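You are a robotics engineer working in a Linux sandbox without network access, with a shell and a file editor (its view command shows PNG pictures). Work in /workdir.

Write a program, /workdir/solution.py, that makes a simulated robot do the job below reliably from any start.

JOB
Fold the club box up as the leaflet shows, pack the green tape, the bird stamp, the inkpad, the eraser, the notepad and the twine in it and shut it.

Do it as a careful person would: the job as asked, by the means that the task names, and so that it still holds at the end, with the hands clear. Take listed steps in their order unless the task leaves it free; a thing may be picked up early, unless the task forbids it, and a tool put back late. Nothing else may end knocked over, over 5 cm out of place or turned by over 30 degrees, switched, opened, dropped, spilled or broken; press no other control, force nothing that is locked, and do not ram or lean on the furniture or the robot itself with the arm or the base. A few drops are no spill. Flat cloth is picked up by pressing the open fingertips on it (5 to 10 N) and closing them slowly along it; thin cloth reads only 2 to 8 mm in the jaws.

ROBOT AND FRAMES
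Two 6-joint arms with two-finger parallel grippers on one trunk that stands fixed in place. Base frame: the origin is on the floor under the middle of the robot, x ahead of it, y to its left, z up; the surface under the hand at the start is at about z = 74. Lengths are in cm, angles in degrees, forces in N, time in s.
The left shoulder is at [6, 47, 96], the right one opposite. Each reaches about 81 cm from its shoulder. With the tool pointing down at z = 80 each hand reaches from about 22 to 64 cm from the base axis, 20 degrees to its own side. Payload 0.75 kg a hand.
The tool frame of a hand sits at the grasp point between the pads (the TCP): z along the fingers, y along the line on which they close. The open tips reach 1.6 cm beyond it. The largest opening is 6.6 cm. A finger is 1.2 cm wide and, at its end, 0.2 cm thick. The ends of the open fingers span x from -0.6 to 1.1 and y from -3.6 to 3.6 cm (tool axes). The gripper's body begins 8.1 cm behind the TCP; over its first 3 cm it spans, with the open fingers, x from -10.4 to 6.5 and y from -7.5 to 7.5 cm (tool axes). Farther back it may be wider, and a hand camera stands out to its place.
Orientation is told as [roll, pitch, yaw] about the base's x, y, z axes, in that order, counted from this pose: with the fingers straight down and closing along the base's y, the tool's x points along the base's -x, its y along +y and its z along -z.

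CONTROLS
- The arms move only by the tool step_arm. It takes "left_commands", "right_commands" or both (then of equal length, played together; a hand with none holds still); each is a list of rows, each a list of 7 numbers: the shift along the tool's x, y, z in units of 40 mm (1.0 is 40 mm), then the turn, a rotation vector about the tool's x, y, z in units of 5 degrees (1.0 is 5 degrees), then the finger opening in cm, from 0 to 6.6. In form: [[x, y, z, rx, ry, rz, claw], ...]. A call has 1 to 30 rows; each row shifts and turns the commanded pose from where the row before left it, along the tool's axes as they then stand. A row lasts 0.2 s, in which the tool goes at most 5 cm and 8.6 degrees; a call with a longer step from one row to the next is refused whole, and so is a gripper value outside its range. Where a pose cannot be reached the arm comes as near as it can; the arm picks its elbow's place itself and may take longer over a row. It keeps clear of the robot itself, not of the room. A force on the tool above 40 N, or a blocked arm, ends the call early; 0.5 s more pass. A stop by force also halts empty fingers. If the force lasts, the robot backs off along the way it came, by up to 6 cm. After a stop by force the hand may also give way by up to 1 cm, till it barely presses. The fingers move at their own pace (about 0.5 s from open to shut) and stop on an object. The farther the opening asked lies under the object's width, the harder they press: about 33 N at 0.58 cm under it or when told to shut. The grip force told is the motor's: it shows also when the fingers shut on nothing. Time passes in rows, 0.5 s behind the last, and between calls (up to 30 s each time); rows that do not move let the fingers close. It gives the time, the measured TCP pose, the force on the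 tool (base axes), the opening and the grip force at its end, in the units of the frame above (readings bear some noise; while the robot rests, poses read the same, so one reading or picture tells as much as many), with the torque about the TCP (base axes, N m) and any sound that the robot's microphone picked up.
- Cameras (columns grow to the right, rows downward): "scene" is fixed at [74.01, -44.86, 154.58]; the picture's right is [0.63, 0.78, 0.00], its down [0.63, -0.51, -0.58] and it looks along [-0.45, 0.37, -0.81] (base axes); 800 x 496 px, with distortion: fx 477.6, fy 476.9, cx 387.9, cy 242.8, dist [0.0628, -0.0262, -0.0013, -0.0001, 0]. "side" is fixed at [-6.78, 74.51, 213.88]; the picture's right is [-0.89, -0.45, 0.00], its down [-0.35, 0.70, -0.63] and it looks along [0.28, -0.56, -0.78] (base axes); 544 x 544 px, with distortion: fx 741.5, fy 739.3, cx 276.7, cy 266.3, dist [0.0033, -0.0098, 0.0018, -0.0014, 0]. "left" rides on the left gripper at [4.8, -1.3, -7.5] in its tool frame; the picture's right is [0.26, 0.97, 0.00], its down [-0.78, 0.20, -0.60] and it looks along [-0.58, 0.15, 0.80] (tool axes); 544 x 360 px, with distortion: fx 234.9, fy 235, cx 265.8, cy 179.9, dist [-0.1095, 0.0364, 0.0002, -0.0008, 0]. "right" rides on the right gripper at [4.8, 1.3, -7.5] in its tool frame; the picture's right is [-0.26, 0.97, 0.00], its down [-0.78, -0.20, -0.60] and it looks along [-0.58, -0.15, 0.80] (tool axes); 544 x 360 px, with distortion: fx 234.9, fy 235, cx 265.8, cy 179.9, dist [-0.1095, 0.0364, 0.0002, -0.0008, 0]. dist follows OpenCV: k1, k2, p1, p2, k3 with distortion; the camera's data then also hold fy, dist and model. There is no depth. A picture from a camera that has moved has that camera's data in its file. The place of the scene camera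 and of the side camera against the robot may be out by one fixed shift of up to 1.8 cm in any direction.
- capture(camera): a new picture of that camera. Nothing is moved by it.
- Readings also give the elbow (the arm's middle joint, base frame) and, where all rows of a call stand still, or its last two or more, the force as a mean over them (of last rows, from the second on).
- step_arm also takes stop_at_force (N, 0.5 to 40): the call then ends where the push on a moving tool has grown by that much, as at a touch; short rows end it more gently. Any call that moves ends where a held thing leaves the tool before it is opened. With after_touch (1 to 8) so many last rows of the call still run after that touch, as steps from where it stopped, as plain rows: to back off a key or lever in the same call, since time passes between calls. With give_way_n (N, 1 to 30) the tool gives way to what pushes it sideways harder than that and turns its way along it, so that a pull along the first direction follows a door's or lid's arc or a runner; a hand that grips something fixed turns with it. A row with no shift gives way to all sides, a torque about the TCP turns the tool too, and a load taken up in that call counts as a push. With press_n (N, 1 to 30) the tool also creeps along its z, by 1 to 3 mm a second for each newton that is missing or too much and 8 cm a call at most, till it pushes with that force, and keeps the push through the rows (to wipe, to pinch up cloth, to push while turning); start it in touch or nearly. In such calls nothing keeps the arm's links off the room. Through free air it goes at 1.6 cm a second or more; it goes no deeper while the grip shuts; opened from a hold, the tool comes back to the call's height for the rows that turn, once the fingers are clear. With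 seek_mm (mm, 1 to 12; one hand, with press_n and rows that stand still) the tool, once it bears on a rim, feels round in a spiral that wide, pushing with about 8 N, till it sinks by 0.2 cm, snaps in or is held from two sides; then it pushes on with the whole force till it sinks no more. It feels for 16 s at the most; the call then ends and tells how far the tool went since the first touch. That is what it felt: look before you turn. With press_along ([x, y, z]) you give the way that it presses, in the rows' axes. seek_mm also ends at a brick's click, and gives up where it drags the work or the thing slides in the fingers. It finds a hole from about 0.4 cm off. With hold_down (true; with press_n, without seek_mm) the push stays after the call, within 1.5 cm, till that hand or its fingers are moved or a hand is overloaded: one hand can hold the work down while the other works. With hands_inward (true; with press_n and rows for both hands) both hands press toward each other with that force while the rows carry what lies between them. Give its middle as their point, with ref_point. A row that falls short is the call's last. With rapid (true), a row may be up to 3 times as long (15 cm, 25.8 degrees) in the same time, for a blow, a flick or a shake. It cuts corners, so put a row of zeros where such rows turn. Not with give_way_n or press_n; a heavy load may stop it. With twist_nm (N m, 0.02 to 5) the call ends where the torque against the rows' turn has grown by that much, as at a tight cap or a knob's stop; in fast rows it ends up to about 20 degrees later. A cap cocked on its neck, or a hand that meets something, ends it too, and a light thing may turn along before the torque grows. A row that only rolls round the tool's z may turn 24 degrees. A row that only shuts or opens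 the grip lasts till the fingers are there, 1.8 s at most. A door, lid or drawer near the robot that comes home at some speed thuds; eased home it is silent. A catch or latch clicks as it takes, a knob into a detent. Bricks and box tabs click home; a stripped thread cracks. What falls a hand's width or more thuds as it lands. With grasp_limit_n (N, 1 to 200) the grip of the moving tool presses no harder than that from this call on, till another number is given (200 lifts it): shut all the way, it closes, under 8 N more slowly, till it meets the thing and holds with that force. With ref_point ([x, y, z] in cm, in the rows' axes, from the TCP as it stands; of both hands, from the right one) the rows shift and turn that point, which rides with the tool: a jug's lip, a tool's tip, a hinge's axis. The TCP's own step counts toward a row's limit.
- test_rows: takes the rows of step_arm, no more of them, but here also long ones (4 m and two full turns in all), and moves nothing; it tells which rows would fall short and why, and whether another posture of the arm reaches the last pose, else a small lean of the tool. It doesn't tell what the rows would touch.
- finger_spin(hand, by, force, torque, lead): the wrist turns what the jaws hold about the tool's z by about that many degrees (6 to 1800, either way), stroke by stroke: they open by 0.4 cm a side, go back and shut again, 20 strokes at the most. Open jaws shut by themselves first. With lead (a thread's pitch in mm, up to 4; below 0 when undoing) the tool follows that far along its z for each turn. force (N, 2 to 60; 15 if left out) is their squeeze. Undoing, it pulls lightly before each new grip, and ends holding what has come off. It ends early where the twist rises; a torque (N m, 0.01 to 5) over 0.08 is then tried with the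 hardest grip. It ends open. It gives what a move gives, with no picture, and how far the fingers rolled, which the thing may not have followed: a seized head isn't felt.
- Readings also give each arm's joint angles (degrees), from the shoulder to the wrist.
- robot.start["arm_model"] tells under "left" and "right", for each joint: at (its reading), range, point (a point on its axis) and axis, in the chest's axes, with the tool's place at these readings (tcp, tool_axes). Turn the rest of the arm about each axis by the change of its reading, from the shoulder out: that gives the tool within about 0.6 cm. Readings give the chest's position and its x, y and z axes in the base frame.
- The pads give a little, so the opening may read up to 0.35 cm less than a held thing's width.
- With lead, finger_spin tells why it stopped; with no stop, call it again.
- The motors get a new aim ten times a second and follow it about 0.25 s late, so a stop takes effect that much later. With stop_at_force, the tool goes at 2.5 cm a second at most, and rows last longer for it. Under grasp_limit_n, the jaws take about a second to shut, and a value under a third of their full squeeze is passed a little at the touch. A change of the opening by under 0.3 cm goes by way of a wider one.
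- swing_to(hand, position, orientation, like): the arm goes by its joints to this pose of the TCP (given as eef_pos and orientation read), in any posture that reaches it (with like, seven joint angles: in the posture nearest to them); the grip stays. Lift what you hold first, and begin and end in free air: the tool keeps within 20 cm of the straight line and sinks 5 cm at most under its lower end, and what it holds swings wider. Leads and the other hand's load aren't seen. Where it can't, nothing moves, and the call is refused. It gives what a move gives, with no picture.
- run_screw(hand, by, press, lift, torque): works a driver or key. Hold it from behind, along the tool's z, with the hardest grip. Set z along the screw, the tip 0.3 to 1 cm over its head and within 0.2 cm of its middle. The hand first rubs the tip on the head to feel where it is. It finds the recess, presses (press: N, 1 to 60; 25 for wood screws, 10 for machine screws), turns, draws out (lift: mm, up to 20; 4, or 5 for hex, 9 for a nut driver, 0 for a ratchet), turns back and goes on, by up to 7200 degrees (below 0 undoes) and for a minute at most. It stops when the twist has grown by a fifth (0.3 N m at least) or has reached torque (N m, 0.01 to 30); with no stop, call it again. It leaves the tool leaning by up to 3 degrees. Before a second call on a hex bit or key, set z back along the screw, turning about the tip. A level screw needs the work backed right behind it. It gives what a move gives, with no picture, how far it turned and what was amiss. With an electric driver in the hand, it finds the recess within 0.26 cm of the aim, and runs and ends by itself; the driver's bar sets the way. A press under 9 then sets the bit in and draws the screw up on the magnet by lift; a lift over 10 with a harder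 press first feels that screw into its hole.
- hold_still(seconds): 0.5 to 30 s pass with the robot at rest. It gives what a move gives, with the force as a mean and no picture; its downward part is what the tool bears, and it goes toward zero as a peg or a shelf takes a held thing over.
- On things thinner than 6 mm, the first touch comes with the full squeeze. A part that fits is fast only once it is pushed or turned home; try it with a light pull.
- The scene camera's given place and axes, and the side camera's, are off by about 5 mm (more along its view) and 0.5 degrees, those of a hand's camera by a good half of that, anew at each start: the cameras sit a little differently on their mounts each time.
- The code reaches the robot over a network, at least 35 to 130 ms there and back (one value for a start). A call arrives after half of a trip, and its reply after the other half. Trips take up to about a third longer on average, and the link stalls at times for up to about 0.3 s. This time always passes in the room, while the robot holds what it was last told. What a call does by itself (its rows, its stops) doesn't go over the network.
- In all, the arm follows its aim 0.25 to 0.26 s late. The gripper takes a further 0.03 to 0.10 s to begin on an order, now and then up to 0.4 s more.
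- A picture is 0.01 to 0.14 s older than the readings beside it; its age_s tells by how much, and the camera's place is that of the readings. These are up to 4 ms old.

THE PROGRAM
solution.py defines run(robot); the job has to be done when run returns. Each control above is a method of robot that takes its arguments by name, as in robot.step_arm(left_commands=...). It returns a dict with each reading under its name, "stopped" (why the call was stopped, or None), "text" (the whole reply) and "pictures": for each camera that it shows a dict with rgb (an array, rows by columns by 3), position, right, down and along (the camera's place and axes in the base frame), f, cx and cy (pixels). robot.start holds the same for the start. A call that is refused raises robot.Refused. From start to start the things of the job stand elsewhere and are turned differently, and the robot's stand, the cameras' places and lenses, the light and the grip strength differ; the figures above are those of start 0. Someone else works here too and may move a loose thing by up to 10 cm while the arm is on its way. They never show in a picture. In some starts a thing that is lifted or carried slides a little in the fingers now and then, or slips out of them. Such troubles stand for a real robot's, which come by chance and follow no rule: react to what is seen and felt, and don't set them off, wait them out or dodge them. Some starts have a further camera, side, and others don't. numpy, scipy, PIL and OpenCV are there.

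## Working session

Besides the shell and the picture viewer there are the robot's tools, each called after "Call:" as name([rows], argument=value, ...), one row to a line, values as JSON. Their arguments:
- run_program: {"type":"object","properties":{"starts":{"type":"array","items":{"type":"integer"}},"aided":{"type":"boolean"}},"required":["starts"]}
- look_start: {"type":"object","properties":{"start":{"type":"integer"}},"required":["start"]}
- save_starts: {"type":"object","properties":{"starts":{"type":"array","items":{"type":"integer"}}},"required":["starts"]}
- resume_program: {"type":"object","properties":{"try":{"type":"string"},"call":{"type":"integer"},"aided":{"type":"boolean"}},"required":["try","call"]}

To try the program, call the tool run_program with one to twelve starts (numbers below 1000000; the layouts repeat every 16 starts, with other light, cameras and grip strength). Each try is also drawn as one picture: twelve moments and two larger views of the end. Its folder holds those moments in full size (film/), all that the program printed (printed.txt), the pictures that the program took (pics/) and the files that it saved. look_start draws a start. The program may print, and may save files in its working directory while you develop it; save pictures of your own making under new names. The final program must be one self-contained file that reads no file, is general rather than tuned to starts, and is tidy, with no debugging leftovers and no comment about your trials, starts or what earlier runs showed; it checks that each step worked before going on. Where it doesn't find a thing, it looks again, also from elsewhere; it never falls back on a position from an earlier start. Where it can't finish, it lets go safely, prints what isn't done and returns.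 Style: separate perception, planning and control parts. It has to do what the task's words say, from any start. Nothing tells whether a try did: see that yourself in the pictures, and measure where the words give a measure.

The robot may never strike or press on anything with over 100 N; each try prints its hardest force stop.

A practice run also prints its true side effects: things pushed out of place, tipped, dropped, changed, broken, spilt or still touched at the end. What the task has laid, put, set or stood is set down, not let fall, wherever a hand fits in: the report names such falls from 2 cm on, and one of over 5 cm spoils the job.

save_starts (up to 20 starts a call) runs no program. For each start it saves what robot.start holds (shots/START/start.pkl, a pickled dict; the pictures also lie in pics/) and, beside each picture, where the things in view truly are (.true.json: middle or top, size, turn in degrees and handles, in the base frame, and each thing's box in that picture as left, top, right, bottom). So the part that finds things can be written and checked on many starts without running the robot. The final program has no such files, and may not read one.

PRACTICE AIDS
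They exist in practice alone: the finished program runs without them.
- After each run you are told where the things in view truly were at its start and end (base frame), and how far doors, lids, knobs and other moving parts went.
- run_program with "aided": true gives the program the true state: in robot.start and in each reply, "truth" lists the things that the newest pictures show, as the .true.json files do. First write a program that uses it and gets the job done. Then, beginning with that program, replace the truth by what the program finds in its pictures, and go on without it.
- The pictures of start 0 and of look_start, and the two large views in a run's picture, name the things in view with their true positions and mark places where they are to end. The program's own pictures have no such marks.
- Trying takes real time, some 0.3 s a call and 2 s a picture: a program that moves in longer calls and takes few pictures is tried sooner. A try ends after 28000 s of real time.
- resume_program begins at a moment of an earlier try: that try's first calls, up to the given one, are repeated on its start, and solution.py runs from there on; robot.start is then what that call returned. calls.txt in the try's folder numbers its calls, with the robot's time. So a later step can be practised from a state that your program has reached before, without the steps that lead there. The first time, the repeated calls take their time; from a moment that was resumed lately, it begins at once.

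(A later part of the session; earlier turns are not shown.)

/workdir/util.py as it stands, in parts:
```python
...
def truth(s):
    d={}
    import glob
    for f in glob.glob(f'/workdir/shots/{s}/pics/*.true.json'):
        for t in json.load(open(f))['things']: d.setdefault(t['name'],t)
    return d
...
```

```bash
cd /workdir; cat lib/motion.py lib/dev.py solution.py; cat show.py util.py
```

```text
from world import *

# ---------------------------------------------------------------------------------------------
# Control
# ---------------------------------------------------------------------------------------------
OPEN, SHUT = 6.6, 0.0


class Trouble(Exception):
    """A step could not be done as planned."""


class Arm:
    """One arm's command, and how far each of its soft joints trails that command."""
    FRICTION = vec(0.18, 1.15, 0.55, 0.15, 0.35, 0.3)
    SAG = vec(-0.03, -0.5, 0.05, 0.3, -0.2, -0.1)

    def __init__(self, hand, kinematics, reading):
        self.hand, self.kinematics = hand, kinematics
        self.grip = reading[hand + "_gripper_width"]
        self.lag = np.stack([self.SAG, self.FRICTION], 1)
        self.lag_covariance = np.array([np.diag([0.3, 0.25 * f]) ** 2 for f in self.FRICTION])
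        self.read(reading)
        self.aim = self.q.copy()
        self.sense = np.zeros(6)
        self.command = self.q + self.SAG * [0, 0.6, 0, 0, 0, 0]

    def read(self, reading):
        rough = np.array(reading[self.hand + "_joint angles"])[Kinematics.MOVING]
        exact = self.kinematics.solve(tool_pose(reading, self.hand), rough)
        self.q = rough if exact is None or np.abs(exact - rough).max() > 0.6 else exact
        self.width = reading[self.hand + "_gripper_width"]
        self.force = vec(*reading[self.hand + "_force"])

    def learn(self, before, settled):
        """Update the joints' sag and friction from a move through free air."""
        travel = np.abs(self.q - before)
        for i in range(6):
            self.lag_covariance[i, 0, 0] += (0.004 * travel.sum() * (0.2, 1, 1, 1.5, 1.5, 1)[i]) ** 2 + 0.01 ** 2
            if settled[i]:
                h, P = vec(1, self.sense[i]), self.lag_covariance[i]
                gain = P @ h / (h @ P @ h + 0.04 ** 2)
                self.lag[i] += gain * (self.command[i] - self.q[i] - h @ self.lag[i])
                self.lag_covariance[i] = P - np.outer(gain, h @ P)
        self.lag[:, 1] = np.clip(self.lag[:, 1], 0.4 * self.FRICTION, 1.8 * self.FRICTION)

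    def commands(self, aims):
        """Joint commands that make the soft joints follow these aims, and the run since each reversal."""
        commands, last, sense, run = [], self.aim, self.sense.copy(), np.zeros(6)
        for aim in aims:
            step = aim - last
            new = np.where(np.abs(step) > 0.015, np.sign(step), sense)
            if not commands and np.abs((new - sense) * self.lag[:, 1]).max() > 0.2:
                commands.append(last + self.lag[:, 0] + 0.85 * new * self.lag[:, 1])
            run = np.where(new == sense, run, 0) + np.abs(step)
            sense, last = new, aim
            commands.append(aim + self.lag[:, 0] + sense * self.lag[:, 1])
        return commands, sense, run


class Mover:
    """Moves the fingertips along true poses, through step_arm."""
    ROW_SHIFT, ROW_TURN = 4.9, 8.4

    def __init__(self, robot, world, reading):
        self.robot, self.world, self.reading = robot, world, reading
        self.arms = {h: Arm(h, world.kinematics[h], reading) for h in HANDS}

    def tip(self, hand):
        return self.world.tip(hand, self.arms[hand].q)

    def aimed(self, hand):
        return self.world.tip(hand, self.arms[hand].aim)

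    def joint_path(self, hand, poses):
        q, path = self.arms[hand].aim, []
        for target in poses:
            q = self.world.joints_for(hand, target, q)
            if q is None:
                raise Trouble(f"the {hand} hand cannot reach {np.round(target[:3, 3], 1)}")
            path.append(q)
        return path

    def line(self, hand, targets, speed=15.0, spin=38.0):
        """Poses along straight lines through the targets, one for each row (speed in cm/s, spin in deg/s)."""
        poses, last = [], self.aimed(hand)
        for target in targets:
            distance, angle = gap(last, target)
            count = max(1, int(np.ceil(max(distance / speed, angle / spin) / 0.2 - 1e-6)))
            poses += [blend(last, target, (i + 1) / count) for i in range(count)]
            last = target
        return poses

    def follow(self, paths, grips=None, free=False, **options):
        """Play joint paths, given for one hand or both, together."""
        grips = grips or {}
        plans = {}
        for hand, path in paths.items():
            arm = self.arms[hand]
            commands, sense, run = arm.commands(path)
            plans[hand] = (commands, sense, run, arm.q.copy())
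        length = max(len(plan[0]) for plan in plans.values())
        tracks = {h: [self.arms[h].command] + plan[0] + [plan[0][-1]] * (length - len(plan[0])) for h, plan in plans.items()}
        openings = {}
        for hand in paths:
            given = list(np.atleast_1d(grips.get(hand, self.arms[hand].grip)))
            lead = len(plans[hand][0]) - len(paths[hand]) if len(given) > 1 else 0
            openings[hand] = (given[:1] * lead + given + given[-1:] * length)[:length]
        rows = self._rows(tracks, openings)
        for first in range(0, len(next(iter(rows.values()))), 30):
            self._call({h: r[first:first + 30] for h, r in rows.items()}, options)
        for hand, (commands, sense, run, before) in plans.items():
            arm = self.arms[hand]
            arm.command, arm.aim, arm.sense, arm.grip = commands[-1], paths[hand][-1], sense, openings[hand][-1]
            if free:
                arm.learn(before, (run > 0.1) & (np.abs(arm.q - before) > 0.08))
                arm.aim = arm.q.copy()

    def _rows(self, tracks, openings):
        poses = {h: [self.arms[h].kinematics.forward(q)[0] for q in track] for h, track in tracks.items()}
        rows = {h: [] for h in tracks}
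        for i in range(len(next(iter(openings.values())))):
            gaps = np.array([gap(p[i], p[i + 1]) for p in poses.values()])
            parts = max(1, int(np.ceil((gaps / [self.ROW_SHIFT, self.ROW_TURN]).max())))
            for hand, p in poses.items():
                for k in range(parts):
                    step = inverse(blend(p[i], p[i + 1], k / parts)) @ blend(p[i], p[i + 1], (k + 1) / parts)
                    rows[hand].append([*map(float, step[:3, 3] / 4), *map(float, to_rotvec(step[:3, :3]) / 5),
                                       float(np.clip(openings[hand][i], SHUT, OPEN))])
        return rows

    def _call(self, rows, options):
        reply = self.robot.step_arm(**{h + "_commands": r for h, r in rows.items()}, **options)
        self.reading = reply
        for arm in self.arms.values():
            arm.read(reply)
        short = [key for key in reply if "out of reach" in key]
        if reply["stopped"] or short:
            for hand in rows:
                arm = self.arms[hand]
                arm.command, arm.aim, arm.sense = arm.q.copy(), arm.q.copy(), np.zeros(6)
            raise Trouble(str(reply["stopped"] or short[0]))

    def move(self, hand, targets, grip=None, speed=15.0, spin=38.0, free=False, **options):
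        targets = [targets] if np.ndim(targets) == 2 else targets
        path = self.joint_path(hand, self.line(hand, targets, speed, spin))
        self.follow({hand: path}, None if grip is None else {hand: grip}, free, **options)

    def place(self, hand, targets, grip=None, speed=15.0, within=0.1):
        """Move through free air and correct till the fingertips are there."""
        self.move(hand, targets, grip, speed, free=True)
        target = targets if np.ndim(targets) == 2 else targets[-1]
        for _ in range(2):
            if gap(self.tip(hand), target)[0] > within:
                self.move(hand, target, free=True)

    def set_grip(self, hand, opening, **options):
        self.follow({hand: [self.arms[hand].aim] * 2}, {hand: opening}, **options)

    def picture(self, camera):
        picture = Picture(camera, self.robot.capture(camera=camera)["pictures"][camera])
        self.world.attach(picture, self.arms[camera].q if camera in HANDS else None)
        return picture
"""development harness: logging, checkpoints, overlays"""
import os, pickle, time, traceback
from motion import *
from PIL import Image
np.set_printoptions(precision=2,suppress=True,linewidth=200)
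SH={'left side':'side+','right side':'side-','left front ear':'front ear+','right front ear':'front ear-','left back ear':'back ear+','right back ear':'back ear-','front wall':'front','wall top':'top','inner wall':'inner','back wall':'back','lid':'lid','lid flap':'flap','left lid wing':'wing+','right lid wing':'wing-'}
def log(*a):
    with open('log.txt','a') as f: print(*[np.round(x,2) if isinstance(x,(float,np.floating)) else x for x in a],file=f)
class Link:
    def __init__(s,robot,calls=0): s._r=robot; s.calls=calls; s.start=robot.start; s.Refused=robot.Refused; s.truth=robot.start.get('truth'); s.last=robot.start
    def __getattr__(s,n):
        if n.startswith('_'): raise AttributeError(n)
        def f(**k):
            s.calls+=1; r=getattr(s._r,n)(**k); s.truth=r.get('truth',s.truth)
            if 'time_s' in r: s.last=r
            for key in r:
                if 'sound' in key or 'heard' in key or 'microphone' in key: log('   SOUND',key,r[key])
            return r
        return f
def tstr(link):
    o=[]
    for t in link.truth or []:
        if t['name']=='club box': o.append('box %s %s t%s'%(t['centre'],t['yaw'],t['tilt']))
        elif 'now' in t and abs(t['now'])>.4: o.append('%s=%.0f'%(SH.get(t['name'][9:],t['name']),t['now']))
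    return ' '.join(o)
def tang(link): return {SH[t['name'][9:]]:t['now'] for t in link.truth or [] if 'now' in t and t['name'][9:] in SH}
def overlay(W,p,e=None,k=1):
    im=p.rgb.copy()
    if k!=1: im=cv2.resize(im,None,fx=k,fy=k,interpolation=cv2.INTER_CUBIC)
    if e is None: e=Edges(p,W.camera_pose(p),W.frames()); e.found=e.visible=np.ones(len(e.pixels),bool)
    for u,f,v,s in zip(e.pixels,e.found,e.visible,e.silhouette):
        cv2.circle(im,(int((u[0]+.5)*k),int((u[1]+.5)*k)),1,((0,150,0) if s else (0,0,255)) if f else (255,0,0) if v else (120,120,120),-1)
    return im
def aim(tilt,az,yaz):
    a=np.radians(az); return turn([np.sin(a),-np.cos(a),0],tilt)@turn(Z,yaz)@TOOL_DOWN
class Dev:
    def __init__(s,robot,resume=None):
        if resume:
            s.W,arms,calls=pickle.load(open('/workdir/runs/%s.ck'%resume,'rb')); s.link=Link(robot,calls)
            s.M=Mover.__new__(Mover); s.M.robot,s.M.world,s.M.arms,s.M.reading=s.link,s.W,arms,robot.start; return
        s.link=Link(robot); st=robot.start; s.W=W=World(st); s.M=Mover(s.link,W,st)
        pics=[Picture(c,p) for c,p in st['pictures'].items()]
        for p in pics:
            if p.camera in HANDS: log('mount',W.set_mount(p.camera,p,st),W.shift[p.camera]); W.attach(p,s.M.arms[p.camera].q)
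        t=[t for t in st['truth'] if t['name']=='club box'][0]; W.x[:2]=t['centre'][:2]; W.x[5]=t['yaw']+90
        W.P[0,0]=W.P[1,1]=.05**2; W.P[5,5]=.3**2
        log('fit',W.update(pics),W.x[:6])
    def ck(s,name):
        pickle.dump((s.W,s.M.arms,s.link.calls),open(name+'.ck','wb')); log('CK',name,s.link.calls)
    def B(s,p,R=None): return s.W.box@pose(p,R)
    def st(s,h,tag=''):
        a=s.M.arms[h]; Bi=inverse(s.W.box)
        log(s.link.calls,tag,h[0],'tip',(Bi@s.M.tip(h))[:3,3],'F',Bi[:3,:3]@a.force,'w',a.width,'|',tstr(s.link))
    def look(s,*cams,fit=True):
        ps=[s.M.picture(c) for c in cams]
        pickle.dump((s.W,ps,s.link.truth),open('look%03d.pk'%s.link.calls,'wb'))
        if fit:
            q=s.W.update(ps); log(s.link.calls,'look',cams,q,s.W.x[:6],{k:round(v) for k,v in s.W.angles.items() if abs(v)>.5},'|',tstr(s.link))
        for i,p in enumerate(ps): Image.fromarray(overlay(s.W,p,s.W.edges[i]) if fit else p.rgb).save('o%03d_%s.png'%(s.link.calls,p.camera))
        return ps
def guard(f):
    def run(robot):
        try: f(robot)
        except Exception: log(traceback.format_exc()[-900:])
    return run
import sys; sys.path[:0]=['/workdir/lib']
from dev import *
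@guard
def run(robot):
    d=Dev(robot,'006_start0/a'); M=d.M; B=d.B; W=d.W
    M.move('left',B([-2,7,-.5],aim(40,-70,0))); d.st('left')
    for tilt,g,push in[(2,OPEN,.7),(15,OPEN,.5),(30,OPEN,.5),(45,OPEN,.5),(20,SHUT,.5),(35,SHUT,.5)]:
        t=[t for t in d.link.truth if t['name']=='club box'][0]; W.x[:2]=t['centre'][:2]; W.x[5]=t['yaw']+90
        R=aim(tilt,90,0); F=lambda y,z:B([0,y,z],R)@pose([0,g/2,0])
        log('---',tilt,g,push)
        def st(tag):
            p=apply(inverse(W.box)@M.tip('right'),[0,-g/2,0]); log('  ',tag,p[1:],(inverse(W.box)[:3,:3]@M.arms['right'].force)[1:],tang(d.link).get('side-'),[t['centre'] for t in d.link.truth if t['name']=='club box'])
        M.place('right',[F(-12,6),F(-14.6,1)],g)
        M.move('right',F(-14.6,-.15),speed=2); st('down')
        M.move('right',F(-13.68+push,-.1),speed=2); st('in')
        for a in(2,4,7,12,20,35):
            r=4.53-push; M.move('right',F(-9.15-r*np.cos(np.radians(a)),4.53*np.sin(np.radians(a))),speed=1.5); st(a)
        M.move('right',F(-14,4),free=True); st('off')
        if tang(d.link).get('side-',0)>3:
            d.look('right',fit=False)
            M.move('right',[F(-12.6,6),F(-12.6,.1),F(-12.6,3)],speed=8); st('flat')
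import sys,glob
from util import *
# show.py rundir cols scale pattern...
d=sys.argv[1]; cols=int(sys.argv[2]); k=float(sys.argv[3]); ims=[]
for pat in sys.argv[4:]:
    crop=None
    if '@' in pat: pat,c=pat.split('@'); crop=list(map(int,c.split(',')))
    for f in sorted(glob.glob('runs/%s/%s'%(d,pat))):
        a=np.array(Image.open(f).convert('RGB'))
        if crop: a=a[crop[1]:crop[3],crop[0]:crop[2]]
        elif 'left' in f or 'right' in f: a=a[::-1,::-1]
        s=k*544/a.shape[1]; a=cv2.resize(np.ascontiguousarray(a),None,fx=s,fy=s,interpolation=cv2.INTER_AREA if s<1 else cv2.INTER_CUBIC)
        cv2.putText(a,f.split('/')[-1][:-4],(4,14),0,.5,(0,255,255),1); ims.append(a)
save('a',grid(ims,cols))
import numpy as np, cv2, pickle, json
from PIL import Image
def load(s): return pickle.load(open(f'/workdir/shots/{s}/start.pkl','rb'))
def truth(s):
    d={}
    import glob
    for f in glob.glob(f'/workdir/shots/{s}/pics/*.true.json'):
        for t in json.load(open(f))['things']: d.setdefault(t['name'],t)
    return d
def proj(p,P):
    P=np.asarray(P,float); d=P-np.asarray(p['position'])
    x=d@np.asarray(p['right']); y=d@np.asarray(p['down']); z=d@np.asarray(p['along'])
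    x=x/z;y=y/z; k1,k2,p1,p2,k3=p['dist']; r2=x*x+y*y; k=1+k1*r2+k2*r2*r2+k3*r2**3
    xd=x*k+2*p1*x*y+p2*(r2+2*x*x); yd=y*k+p1*(r2+2*y*y)+2*p2*x*y
    return np.stack([p['f']*xd+p['cx'],p['fy']*yd+p['cy']],-1)
def ortho(p,x0,x1,y0,y1,z=74,s=15):
    xs=np.arange(x1,x0,-1/s); ys=np.arange(y1,y0,-1/s)
    X,Y=np.meshgrid(xs,ys,indexing='ij')
    uv=proj(p,np.stack([X,Y,np.full_like(X,z)],-1)).astype(np.float32)
    return cv2.remap(p['rgb'],uv[...,0],uv[...,1],cv2.INTER_CUBIC)
def save(n,a): Image.fromarray(np.ascontiguousarray(a)).save('/workdir/v/'+n+'.png')
def grid(ims,cols):
    h=max(i.shape[0] for i in ims); w=max(i.shape[1] for i in ims)
    rows=(len(ims)+cols-1)//cols
    G=np.zeros((rows*h,cols*w,3),np.uint8)
    for k,i in enumerate(ims): G[k//cols*h:k//cols*h+i.shape[0],k%cols*w:k%cols*w+i.shape[1]]=i
    return G
```

View /workdir/start0/pics/000_scene.png

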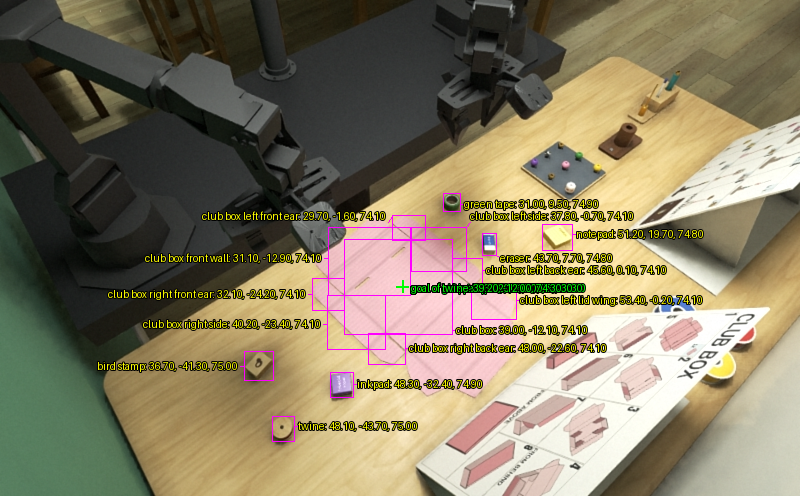

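```bash
cd /workdir; ls v; cat runs/007_start0/log.txt | tail -40; ls runs/007_start0; python3 -c "
from util import *
import json
t=truth(0)
for k,v in t.items(): print(k, {a:b for a,b in v.items() if a not in ('name','box')})
"
```

```text
a.png
all1.png
all2.png
b.png
leaf.png
o0.png
   in [-13.97   0.01] [-13.84  16.1 ] 1.1 [[39.3, -12.4, 74.1]]
   2 [-13.54   0.02] [-3.45 -4.9 ] 1.1 [[39.3, -12.4, 74.1]]
   4 [-13.54   0.08] [-2.43 -5.9 ] 1.6 [[39.3, -12.4, 74.1]]
   7 [-13.52   0.28] [-3.56 -5.6 ] 2.1 [[39.3, -12.4, 74.1]]
   12 [-13.1    0.77] [ 0.36 -4.9 ] 1.2 [[39.3, -12.4, 74.1]]
   20 [-12.9    1.48] [-0.83 -4.9 ] 1.2 [[39.3, -12.4, 74.1]]
   35 [-12.47   2.44] [-0.06 -4.2 ] 1.2 [[39.3, -12.4, 74.1]]
   off [-14.02   3.87] [ 2.21 -4.3 ] 1.2 [[39.3, -12.4, 74.1]]
--- 45 6.6 0.5
   down [-14.63   0.02] [-2.42 10.9 ] 1.2 [[39.3, -12.4, 74.1]]
   in [-14.13   0.02] [-4.54  3.  ] 1.2 [[39.3, -12.4, 74.1]]
   2 [-13.56   0.06] [-3.46 -5.4 ] 1.5 [[39.3, -12.4, 74.1]]
   4 [-13.59   0.14] [-2.99 -5.9 ] 2.7 [[39.3, -12.4, 74.2]]
   7 [-13.55   0.32] [-3.14 -6.9 ] 4.7 [[39.3, -12.4, 74.2]]
   12 [-13.53   0.64] [-4.17 -7.6 ] 7.1 [[39.3, -12.4, 74.2]]
   20 [-13.48   1.21] [-4.33 -7.3 ] 10.1 [[39.3, -12.4, 74.3]]
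   35 [-13.3    2.18] [-6.56 -6.7 ] 17.3 [[39.3, -12.4, 74.5]]
   off [-13.99   3.95] [ 1.2 -5.2] 1.9 [[39.3, -12.4, 74.1]]
--- 20 0.0 0.5
   down [-14.45  -0.05] [-2.14  8.3 ] 1.9 [[39.3, -12.4, 74.1]]
   in [-13.94  -0.05] [-10.8  11.2] 1.9 [[39.3, -12.4, 74.1]]
   2 [-13.6    0.04] [-1.93 -0.4 ] 4.0 [[39.3, -12.4, 74.1]]
   4 [-13.62   0.17] [-3.01 -1.2 ] 5.6 [[39.3, -12.4, 74.1]]
   7 [-13.58   0.37] [-1.7 -7. ] 8.0 [[39.3, -12.4, 74.2]]
   12 [-13.59   0.75] [-1.45 -7.  ] 10.2 [[39.3, -12.4, 74.2]]
   20 [-13.51   1.28] [-5.1 -7.2] 13.7 [[39.3, -12.4, 74.3]]
   35 [-13.33   2.26] [-5.96 -6.8 ] 19.5 [[39.3, -12.4, 74.6]]
   off [-13.92   4.01] [ 1.92 -4.7 ] 3.7 [[39.3, -12.4, 74.1]]
   flat [-12.57   2.94] [-0.68 -4.5 ] 3.7 [[39.3, -12.4, 74.1]]
--- 35 0.0 0.5
   down [-14.51  -0.05] [-3.31 10.8 ] 3.7 [[39.3, -12.4, 74.1]]
   in [-14.09  -0.06] [-8.23  6.4 ] 3.7 [[39.3, -12.4, 74.1]]
   2 [-13.6    0.02] [-3.19 -6.1 ] 4.8 [[39.3, -12.4, 74.1]]
   4 [-13.6    0.12] [-1.4 -6.1] 6.1 [[39.3, -12.4, 74.1]]
   7 [-13.58   0.33] [-1.3 -6.4] 8.5 [[39.3, -12.4, 74.2]]
   12 [-13.55   0.65] [-2.32 -6.2 ] 11.0 [[39.3, -12.4, 74.2]]
   20 [-13.49   1.2 ] [-3.62 -7.5 ] 14.9 [[39.3, -12.4, 74.3]]
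   35 [-13.24   2.15] [-4.35 -7.7 ] 23.6 [[39.4, -12.4, 74.4]]
   off [-14.01   3.82] [ 1.08 -5.2 ] 6.2 [[39.3, -12.5, 74.1]]
   flat [-12.64   3.01] [ 0.84 -4.5 ] 6.2 [[39.3, -12.5, 74.1]]
calls.txt
film
film.png
log.txt
look085.pk
look099.pk
o085_right.png
o099_right.png
pics
printed.txt
solution.py
club box {'centre': [39.0, -12.1, 74.1], 'size': [18.3, 11.3, 0.3], 'yaw': -84.0, 'tilt': 0, 'foot_top_z': [74.0, 74.3]}
green tape {'centre': [31.0, 9.5, 74.9], 'size': [3.6, 3.6, 1.8], 'yaw': -33.0, 'tilt': 0, 'foot_top_z': [74.0, 75.8]}
club box inside {'top': [39.2, -12.0, 74.3], 'size': [15.6, 7.6], 'yaw': -84.0}
bird stamp {'centre': [36.7, -41.3, 75.0], 'size': [3.6, 2.8, 2.0], 'yaw': 105.0, 'tilt': 0, 'foot_top_z': [74.0, 76.0]}
inkpad {'centre': [48.3, -32.4, 74.9], 'size': [3.3, 3.3, 1.9], 'yaw': 150.0, 'tilt': 0, 'foot_top_z': [74.0, 75.9]}
eraser {'centre': [43.7, 7.7, 74.8], 'size': [4.2, 2.2, 1.6], 'yaw': 138.0, 'tilt': 0, 'foot_top_z': [74.0, 75.6]}
notepad {'centre': [51.2, 19.7, 74.8], 'size': [4.0, 4.0, 1.6], 'yaw': -13.0, 'tilt': 0, 'foot_top_z': [74.0, 75.6]}
twine {'centre': [48.1, -43.7, 75.0], 'size': [3.2, 3.2, 2.0], 'yaw': -168.0, 'tilt': 0, 'foot_top_z': [74.0, 76.0]}
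club box left side {'centre': [37.8, -0.7, 74.1], 'moves': 'turns', 'axis': [0.99, 0.1, 0.0], 'pivot': [38.0, -3.0, 74.1], 'now': 0.0, 'shut_open': [90.0, 0.0]}
club box left front ear {'centre': [29.7, -1.6, 74.1], 'handles': [[27.6, -2.7, 74.1]], 'moves': 'turns', 'axis': [-0.1, 0.99, 0.0], 'pivot': [32.5, -1.2, 74.1], 'now': -0.0, 'shut_open': [90.0, 0.0]}
club box right front ear {'centre': [32.1, -24.2, 74.1], 'handles': [[29.8, -24.1, 74.1]], 'moves': 'turns', 'axis': [-0.1, 0.99, 0.0], 'pivot': [34.9, -24.0, 74.1], 'now': -0.0, 'shut_open': [90.0, 0.0]}
club box right side {'centre': [40.2, -23.4, 74.1], 'moves': 'turns', 'axis': [-0.99, -0.1, 0.0], 'pivot': [40.0, -21.2, 74.1], 'now': 0.0, 'shut_open': [90.0, 0.0]}
club box left back ear {'centre': [45.6, 0.1, 74.1], 'handles': [[47.6, -0.6, 74.1]], 'moves': 'turns', 'axis': [0.1, -0.99, 0.0], 'pivot': [43.1, -0.1, 74.1], 'now': 0.0, 'shut_open': [90.0, 0.0]}
club box right back ear {'centre': [48.0, -22.6, 74.1], 'handles': [[49.9, -21.9, 74.1]], 'moves': 'turns', 'axis': [0.1, -0.99, 0.0], 'pivot': [45.5, -22.9, 74.1], 'now': 0.0, 'shut_open': [90.0, 0.0]}
club box front wall {'centre': [31.1, -12.9, 74.1], 'moves': 'turns', 'axis': [-0.1, 0.99, 0.0], 'pivot': [33.4, -12.6, 74.1], 'now': -0.0, 'shut_open': [90.0, 0.0]}
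club box left lid wing {'centre': [53.4, -0.2, 74.1], 'handles': [[54.3, 1.2, 74.1]], 'moves': 'turns', 'axis': [0.99, 0.1, 0.0], 'pivot': [53.3, -1.8, 74.1], 'now': 0.0, 'shut_open': [90.0, 0.0]}
```

View /workdir/v/leaf.png

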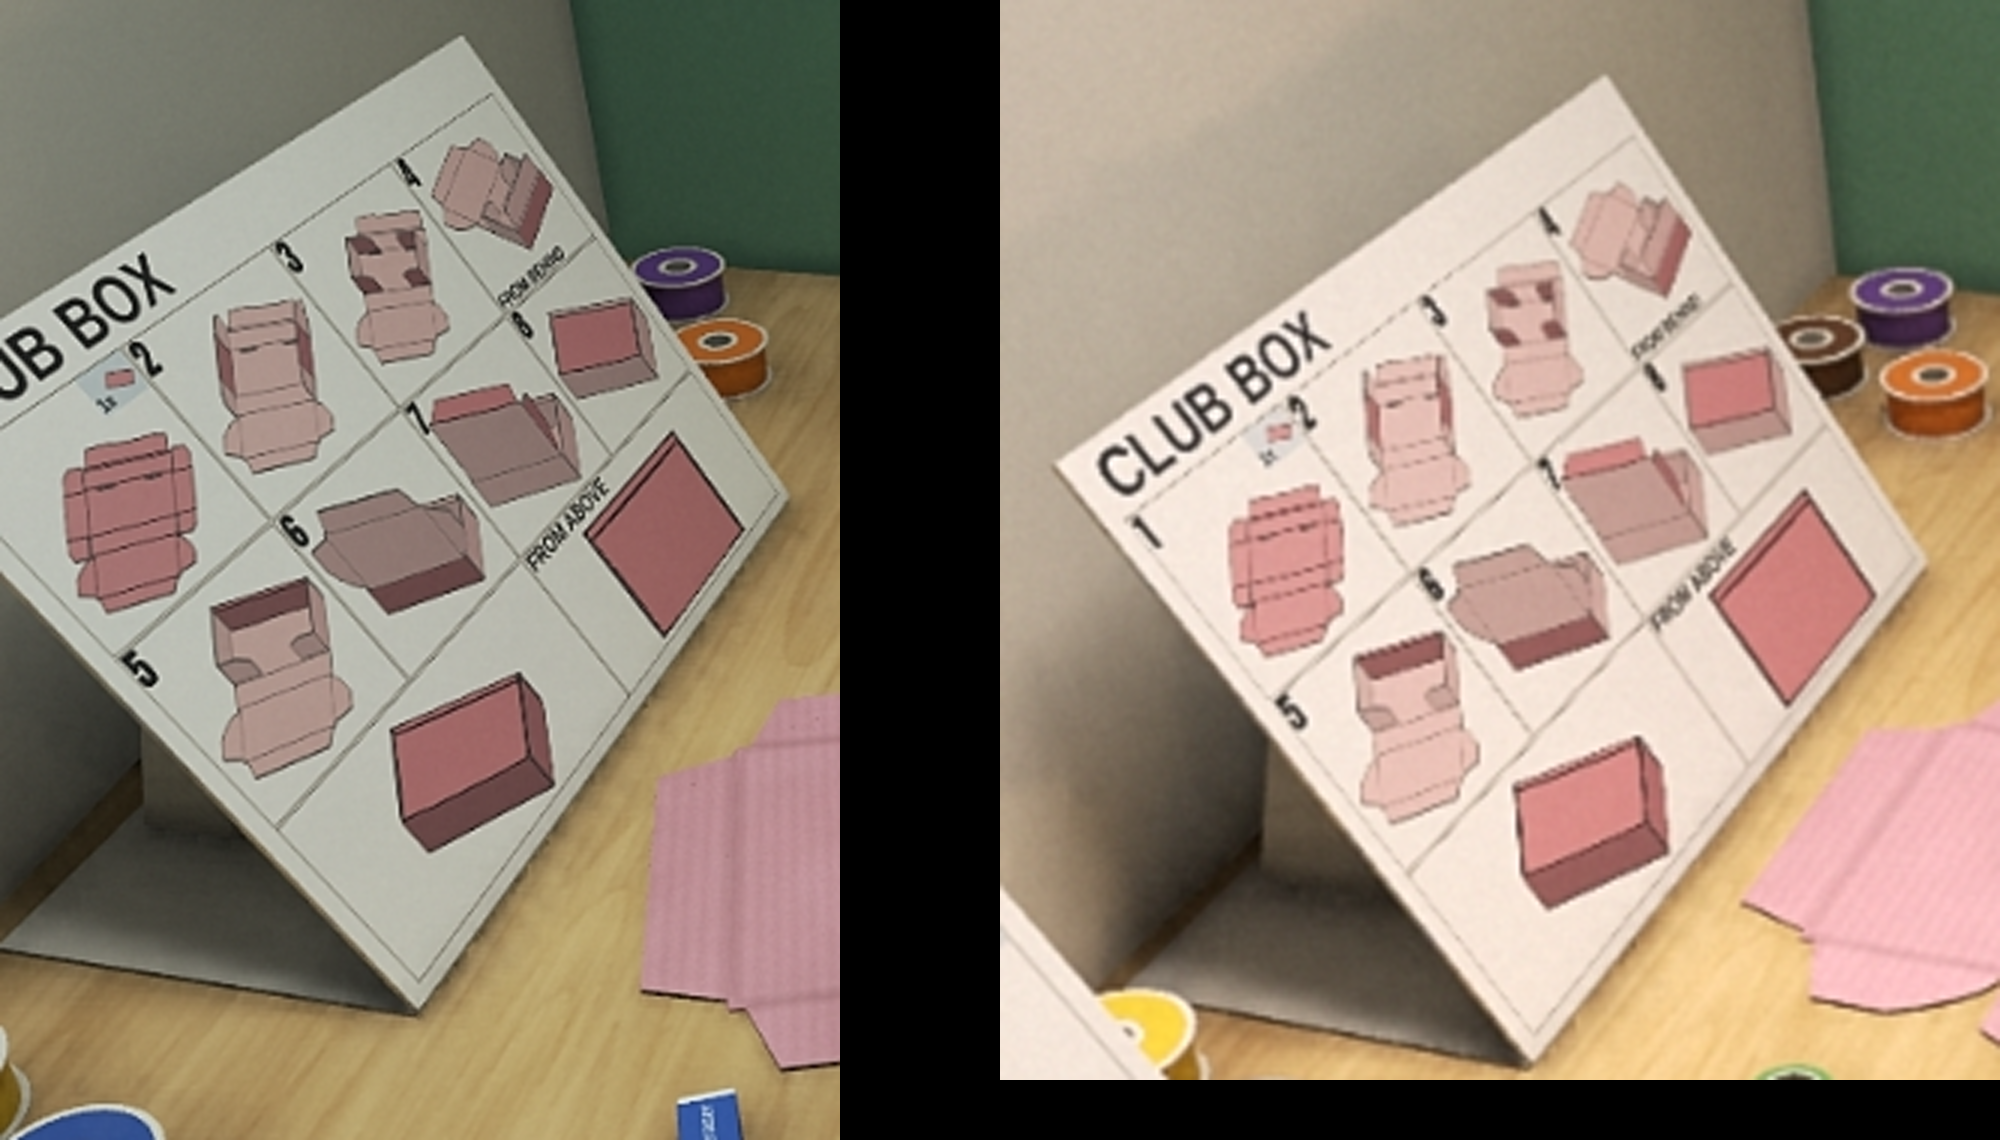

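View /workdir/v/all1.png

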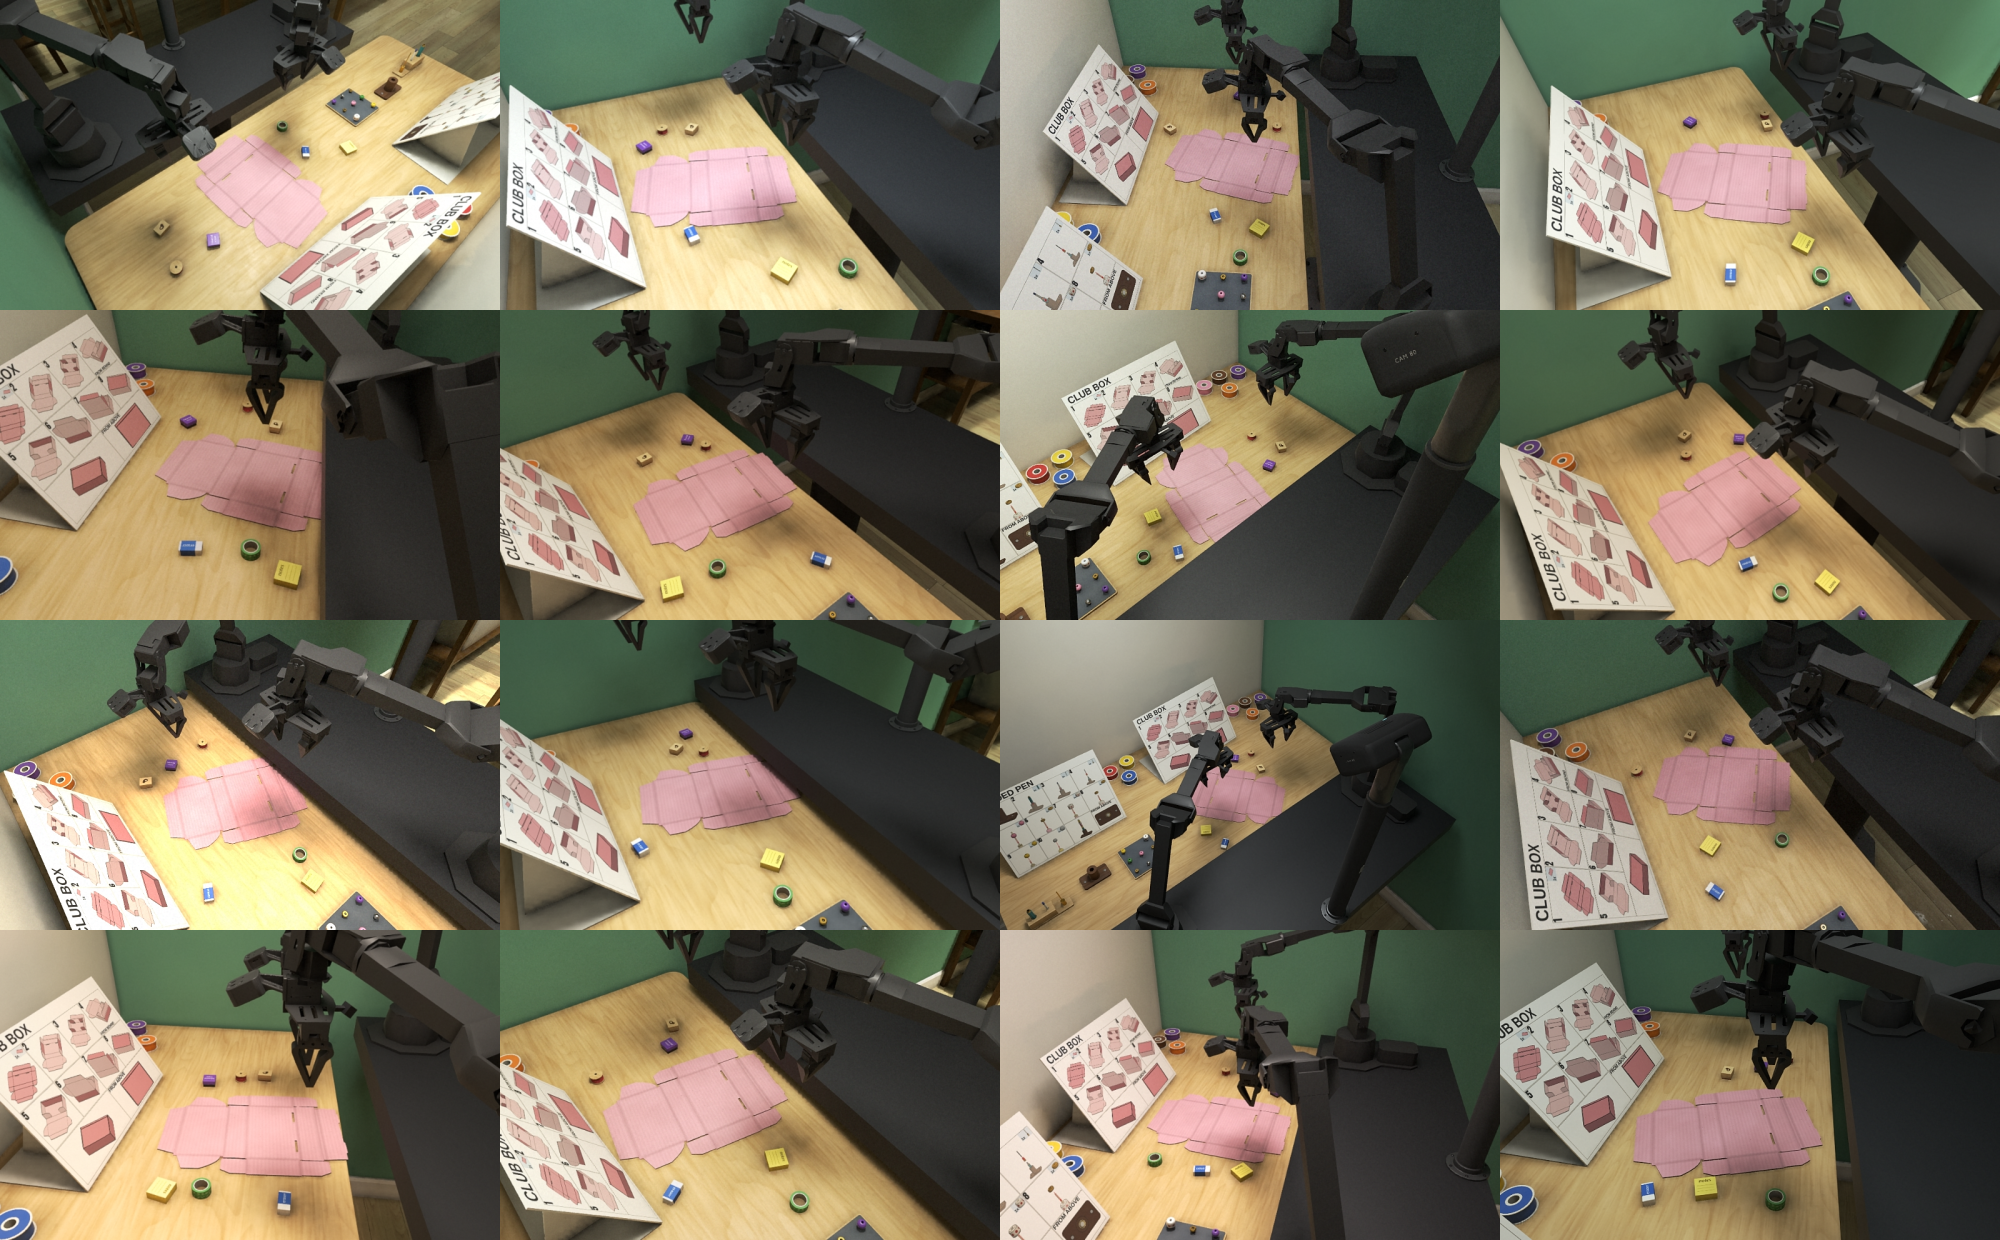

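```bash
cd /workdir; head -34 runs/007_start0/log.txt; cat runs/006_start0/log.txt | head -30; cat runs/006_start0/solution.py; cat runs/007_start0/printed.txt | tail -5
```

```text
27  l tip [-1.88  6.63  0.33] F [-2.35  6.19  8.9 ] w 0.0 | box [39.2, -12.3, 74.1] -84.0 t0
--- 2 6.6 0.7
   down [-14.32  -0.06] [-1.71  5.4 ] 0.0 [[39.2, -12.4, 74.1]]
   in [-13.59  -0.01] [-10.23   8.4 ] 0.2 [[39.3, -12.4, 74.1]]
   2 [-13.55   0.03] [-5.42 -4.7 ] 0.8 [[39.3, -12.4, 74.1]]
   4 [-13.55   0.05] [-4.92 -5.5 ] 1.2 [[39.3, -12.3, 74.1]]
   7 [-13.56   0.21] [-4.58 -5.7 ] 3.1 [[39.3, -12.4, 74.2]]
   12 [-13.49   0.64] [-0.38 -5.9 ] 1.8 [[39.3, -12.3, 74.1]]
   20 [-12.75   1.4 ] [-0.33 -5.2 ] 0.4 [[39.3, -12.3, 74.1]]
   35 [-12.3    2.38] [-0.74 -4.9 ] 0.4 [[39.3, -12.4, 74.1]]
   off [-14.11   3.89] [ 3.74 -4.7 ] 0.4 [[39.3, -12.4, 74.1]]
--- 15 6.6 0.5
   down [-14.52  -0.01] [-5.09  9.1 ] 0.4 [[39.3, -12.4, 74.1]]
   in [-13.55  -0.03] [-6.44  5.9 ] 0.4 [[39.3, -12.4, 74.1]]
   2 [-13.49   0.01] [-2.73 -5.8 ] 0.9 [[39.3, -12.4, 74.1]]
   4 [-13.49   0.12] [-3.17 -5.7 ] 2.3 [[39.3, -12.4, 74.1]]
   7 [-13.51   0.38] [-2.67 -5.2 ] 2.5 [[39.3, -12.4, 74.1]]
   12 [-13.04   0.85] [-0.04 -5.6 ] 1.1 [[39.3, -12.4, 74.1]]
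   20 [-12.86   1.49] [-1.09 -5.5 ] 1.1 [[39.3, -12.4, 74.1]]
   35 [-12.42   2.54] [-0.67 -5.5 ] 1.1 [[39.3, -12.4, 74.1]]
   off [-13.94   3.94] [ 2.82 -3.5 ] 1.1 [[39.3, -12.4, 74.1]]
--- 30 6.6 0.5
   down [-14.57   0.02] [-4.37 12.6 ] 1.1 [[39.3, -12.4, 74.1]]
   in [-13.97   0.01] [-13.84  16.1 ] 1.1 [[39.3, -12.4, 74.1]]
   2 [-13.54   0.02] [-3.45 -4.9 ] 1.1 [[39.3, -12.4, 74.1]]
   4 [-13.54   0.08] [-2.43 -5.9 ] 1.6 [[39.3, -12.4, 74.1]]
   7 [-13.52   0.28] [-3.56 -5.6 ] 2.1 [[39.3, -12.4, 74.1]]
   12 [-13.1    0.77] [ 0.36 -4.9 ] 1.2 [[39.3, -12.4, 74.1]]
   20 [-12.9    1.48] [-0.83 -4.9 ] 1.2 [[39.3, -12.4, 74.1]]
   35 [-12.47   2.44] [-0.06 -4.2 ] 1.2 [[39.3, -12.4, 74.1]]
   off [-14.02   3.87] [ 2.21 -4.3 ] 1.2 [[39.3, -12.4, 74.1]]
--- 45 6.6 0.5
   down [-14.63   0.02] [-2.42 10.9 ] 1.2 [[39.3, -12.4, 74.1]]
   in [-14.13   0.02] [-4.54  3.  ] 1.2 [[39.3, -12.4, 74.1]]
mount 0.98 [0.22 0.1  0.6 ]
mount 1.0 [-0.06 -0.26  0.14]
fit 0.89 [ 39.   -12.1   74.    -0.     0.     6.06]
4 look ('right',) 0.82 [ 39.   -12.1   74.    -0.    -0.     6.03] {} | box [39.0, -12.1, 74.1] -84.0 t0
8 look ('right',) 0.77 [ 39.   -12.1   74.    -0.    -0.     6.09] {} | box [39.0, -12.1, 74.1] -84.0 t0
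14 look ('left',) 0.87 [ 39.   -12.1   74.    -0.    -0.     6.11] {} | box [39.0, -12.1, 74.1] -84.0 t0
16 look ('left',) 0.92 [ 39.   -12.1   74.    -0.    -0.     6.12] {} | box [39.0, -12.1, 74.1] -84.0 t0
16  l tip [-2.05  7.09  3.  ] F [ 1.95 -0.61  1.2 ] w 6.59 | box [39.0, -12.1, 74.1] -84.0 t0
19  l tip [-1.89  6.96  1.1 ] F [ 3.89 -5.95 -5.9 ] w 0.0 | box [39.0, -12.1, 74.1] -84.0 t0
20 0.6 l tip [-1.96  6.98  0.65] F [-2.63  4.51  4.4 ] w 0.0 | box [39.0, -12.1, 74.1] -84.0 t0
21 0.4 l tip [-1.99  6.96  0.49] F [-2.98  3.14  5.3 ] w 0.0 | box [39.0, -12.1, 74.1] -84.0 t0
22 0.2 l tip [-2.01  6.92  0.35] F [-3.14  3.55  4.8 ] w 0.0 | box [39.0, -12.1, 74.1] -84.0 t0
23 0 l tip [-1.97  6.83  0.32] F [-1.82  3.61  5.2 ] w 0.0 | box [39.1, -12.1, 74.1] -84.0 t0
24 -0.1 l tip [-1.94  6.78  0.31] F [-2.86  5.23  7.3 ] w 0.0 | box [39.1, -12.2, 74.1] -84.0 t0
26 look ('right',) 0.98 [ 39.   -12.1   74.    -0.    -0.     6.12] {} | box [39.1, -12.2, 74.1] -84.0 t0
CK a 26
29  r tip [  0.13 -11.37   0.97] F [ 3.65  1.22 -2.7 ] w 6.59 | box [39.1, -12.2, 74.1] -84.0 t0
30 0.5 r tip [  0.23 -11.39   0.68] F [ 7.3   3.34 -4.7 ] w 6.59 | box [39.1, -12.3, 74.1] -84.0 t0
31 0.3 r tip [  0.14 -11.39   0.4 ] F [-1.74 -1.22  1.7 ] w 6.59 | box [39.1, -12.3, 74.1] -84.0 t0
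32 0.1 r tip [  0.07 -11.42   0.23] F [-1.65 -1.33  3.5 ] w 6.59 | box [39.1, -12.3, 74.1] -84.0 t0
33 0 r tip [  0.03 -11.45   0.14] F [-0.87 -0.61  3.3 ] w 6.59 | box [39.1, -12.3, 74.1] -84.0 t0
34 -0.1 r tip [  0.03 -11.45   0.13] F [-0.78 -0.72  5.9 ] w 6.59 | box [39.1, -12.3, 74.1] -84.0 t0
35 -14.2 r tip [  0.1  -10.95   0.12] F [-7.01 -4.38  3.7 ] w 6.59 | box [39.1, -12.3, 74.1] -84.0 t0
36 -13.9 r tip [  0.18 -10.63   0.13] F [-6.18 -5.07  3.6 ] w 6.59 | box [39.1, -12.3, 74.1] -84.0 t0
37 -13.6 r tip [  0.23 -10.43   0.11] F [-6.84 -6.61  3.6 ] w 6.59 | box [39.2, -12.3, 74.1] -84.0 t0
38 -13.4 r tip [  0.23 -10.41   0.12] F [-6.62 -6.43  2.7 ] w 6.59 | box [39.2, -12.3, 74.1] -84.0 t0
40 5 r tip [  0.26 -10.39   0.31] F [ 1.98 -3.13 -5.5 ] w 6.59 | box [39.2, -12.3, 74.2] -84.0 t0 side-=3
41 10 r tip [ 0.23 -9.98  0.81] F [-2.03 -1.09 -5.2 ] w 6.59 | box [39.2, -12.3, 74.1] -84.0 t0 side-=1
42 15 r tip [ 0.21 -9.87  1.26] F [-0.87  0.29 -5.5 ] w 6.59 | box [39.2, -12.3, 74.1] -84.0 t0 side-=1
43 25 r tip [ 0.1  -9.64  1.89] F [-0.78 -0.72 -5.6 ] w 6.59 | box [39.2, -12.3, 74.1] -84.0 t0 side-=1
import sys; sys.path[:0]=['/workdir/lib']
from dev import *
@guard
def run(robot):
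    d=Dev(robot); M=d.M; B=d.B
    # calibration looks
    M.place('right',B([0,-12,10],aim(10,60,0))); d.look('right')
    M.place('right',B([-2,-14,5],aim(0,0,50))); d.look('right')
    M.place('right',B([0,-22,14],aim(0,0,0)))
    M.place('left',B([-3,10,10],aim(30,-70,-60))); d.look('left')
    M.place('left',B([-2,7,3],aim(40,-70,0))); d.look('left'); d.st('left')
    M.place('left',B([-2,7,1],aim(40,-70,0)),SHUT); d.st('left')
    for z in(.6,.4,.2,0,-.1):
        M.move('left',B([-2,7,z],aim(40,-70,0))); d.st('left',z)
    R=aim(0,0,0)
    M.place('right',B([0,-14.7+3.3,4],R),OPEN); d.look('right')
    d.ck('a')
    # B finger at -y
    M.place('right',B([0,-14.7+3.3,1],R)); d.st('right')
    R=turn(X,2)@R
    for z in(.5,.3,.1,0,-.1):
        M.move('right',B([0,-14.7+3.3,z+.12],R)); d.st('right',z)
    for y in(-14.2,-13.9,-13.6,-13.4):
        M.move('right',B([0,y+3.3,.02],R),speed=2); d.st('right',y)
    d.look('right',fit=False)
    for a in(5,10,15,25,35,50,70,90):
        r=4.2; M.move('right',B([0,-9.15-r*np.cos(np.radians(a))+3.3,.1+r*np.sin(np.radians(a))],R),speed=2); d.st('right',a)
    d.look('right','scene',fit=False)
    M.move('right',B([0,-10+3.3,9],R)); d.st('right')
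    d.look('right',fit=False)
```

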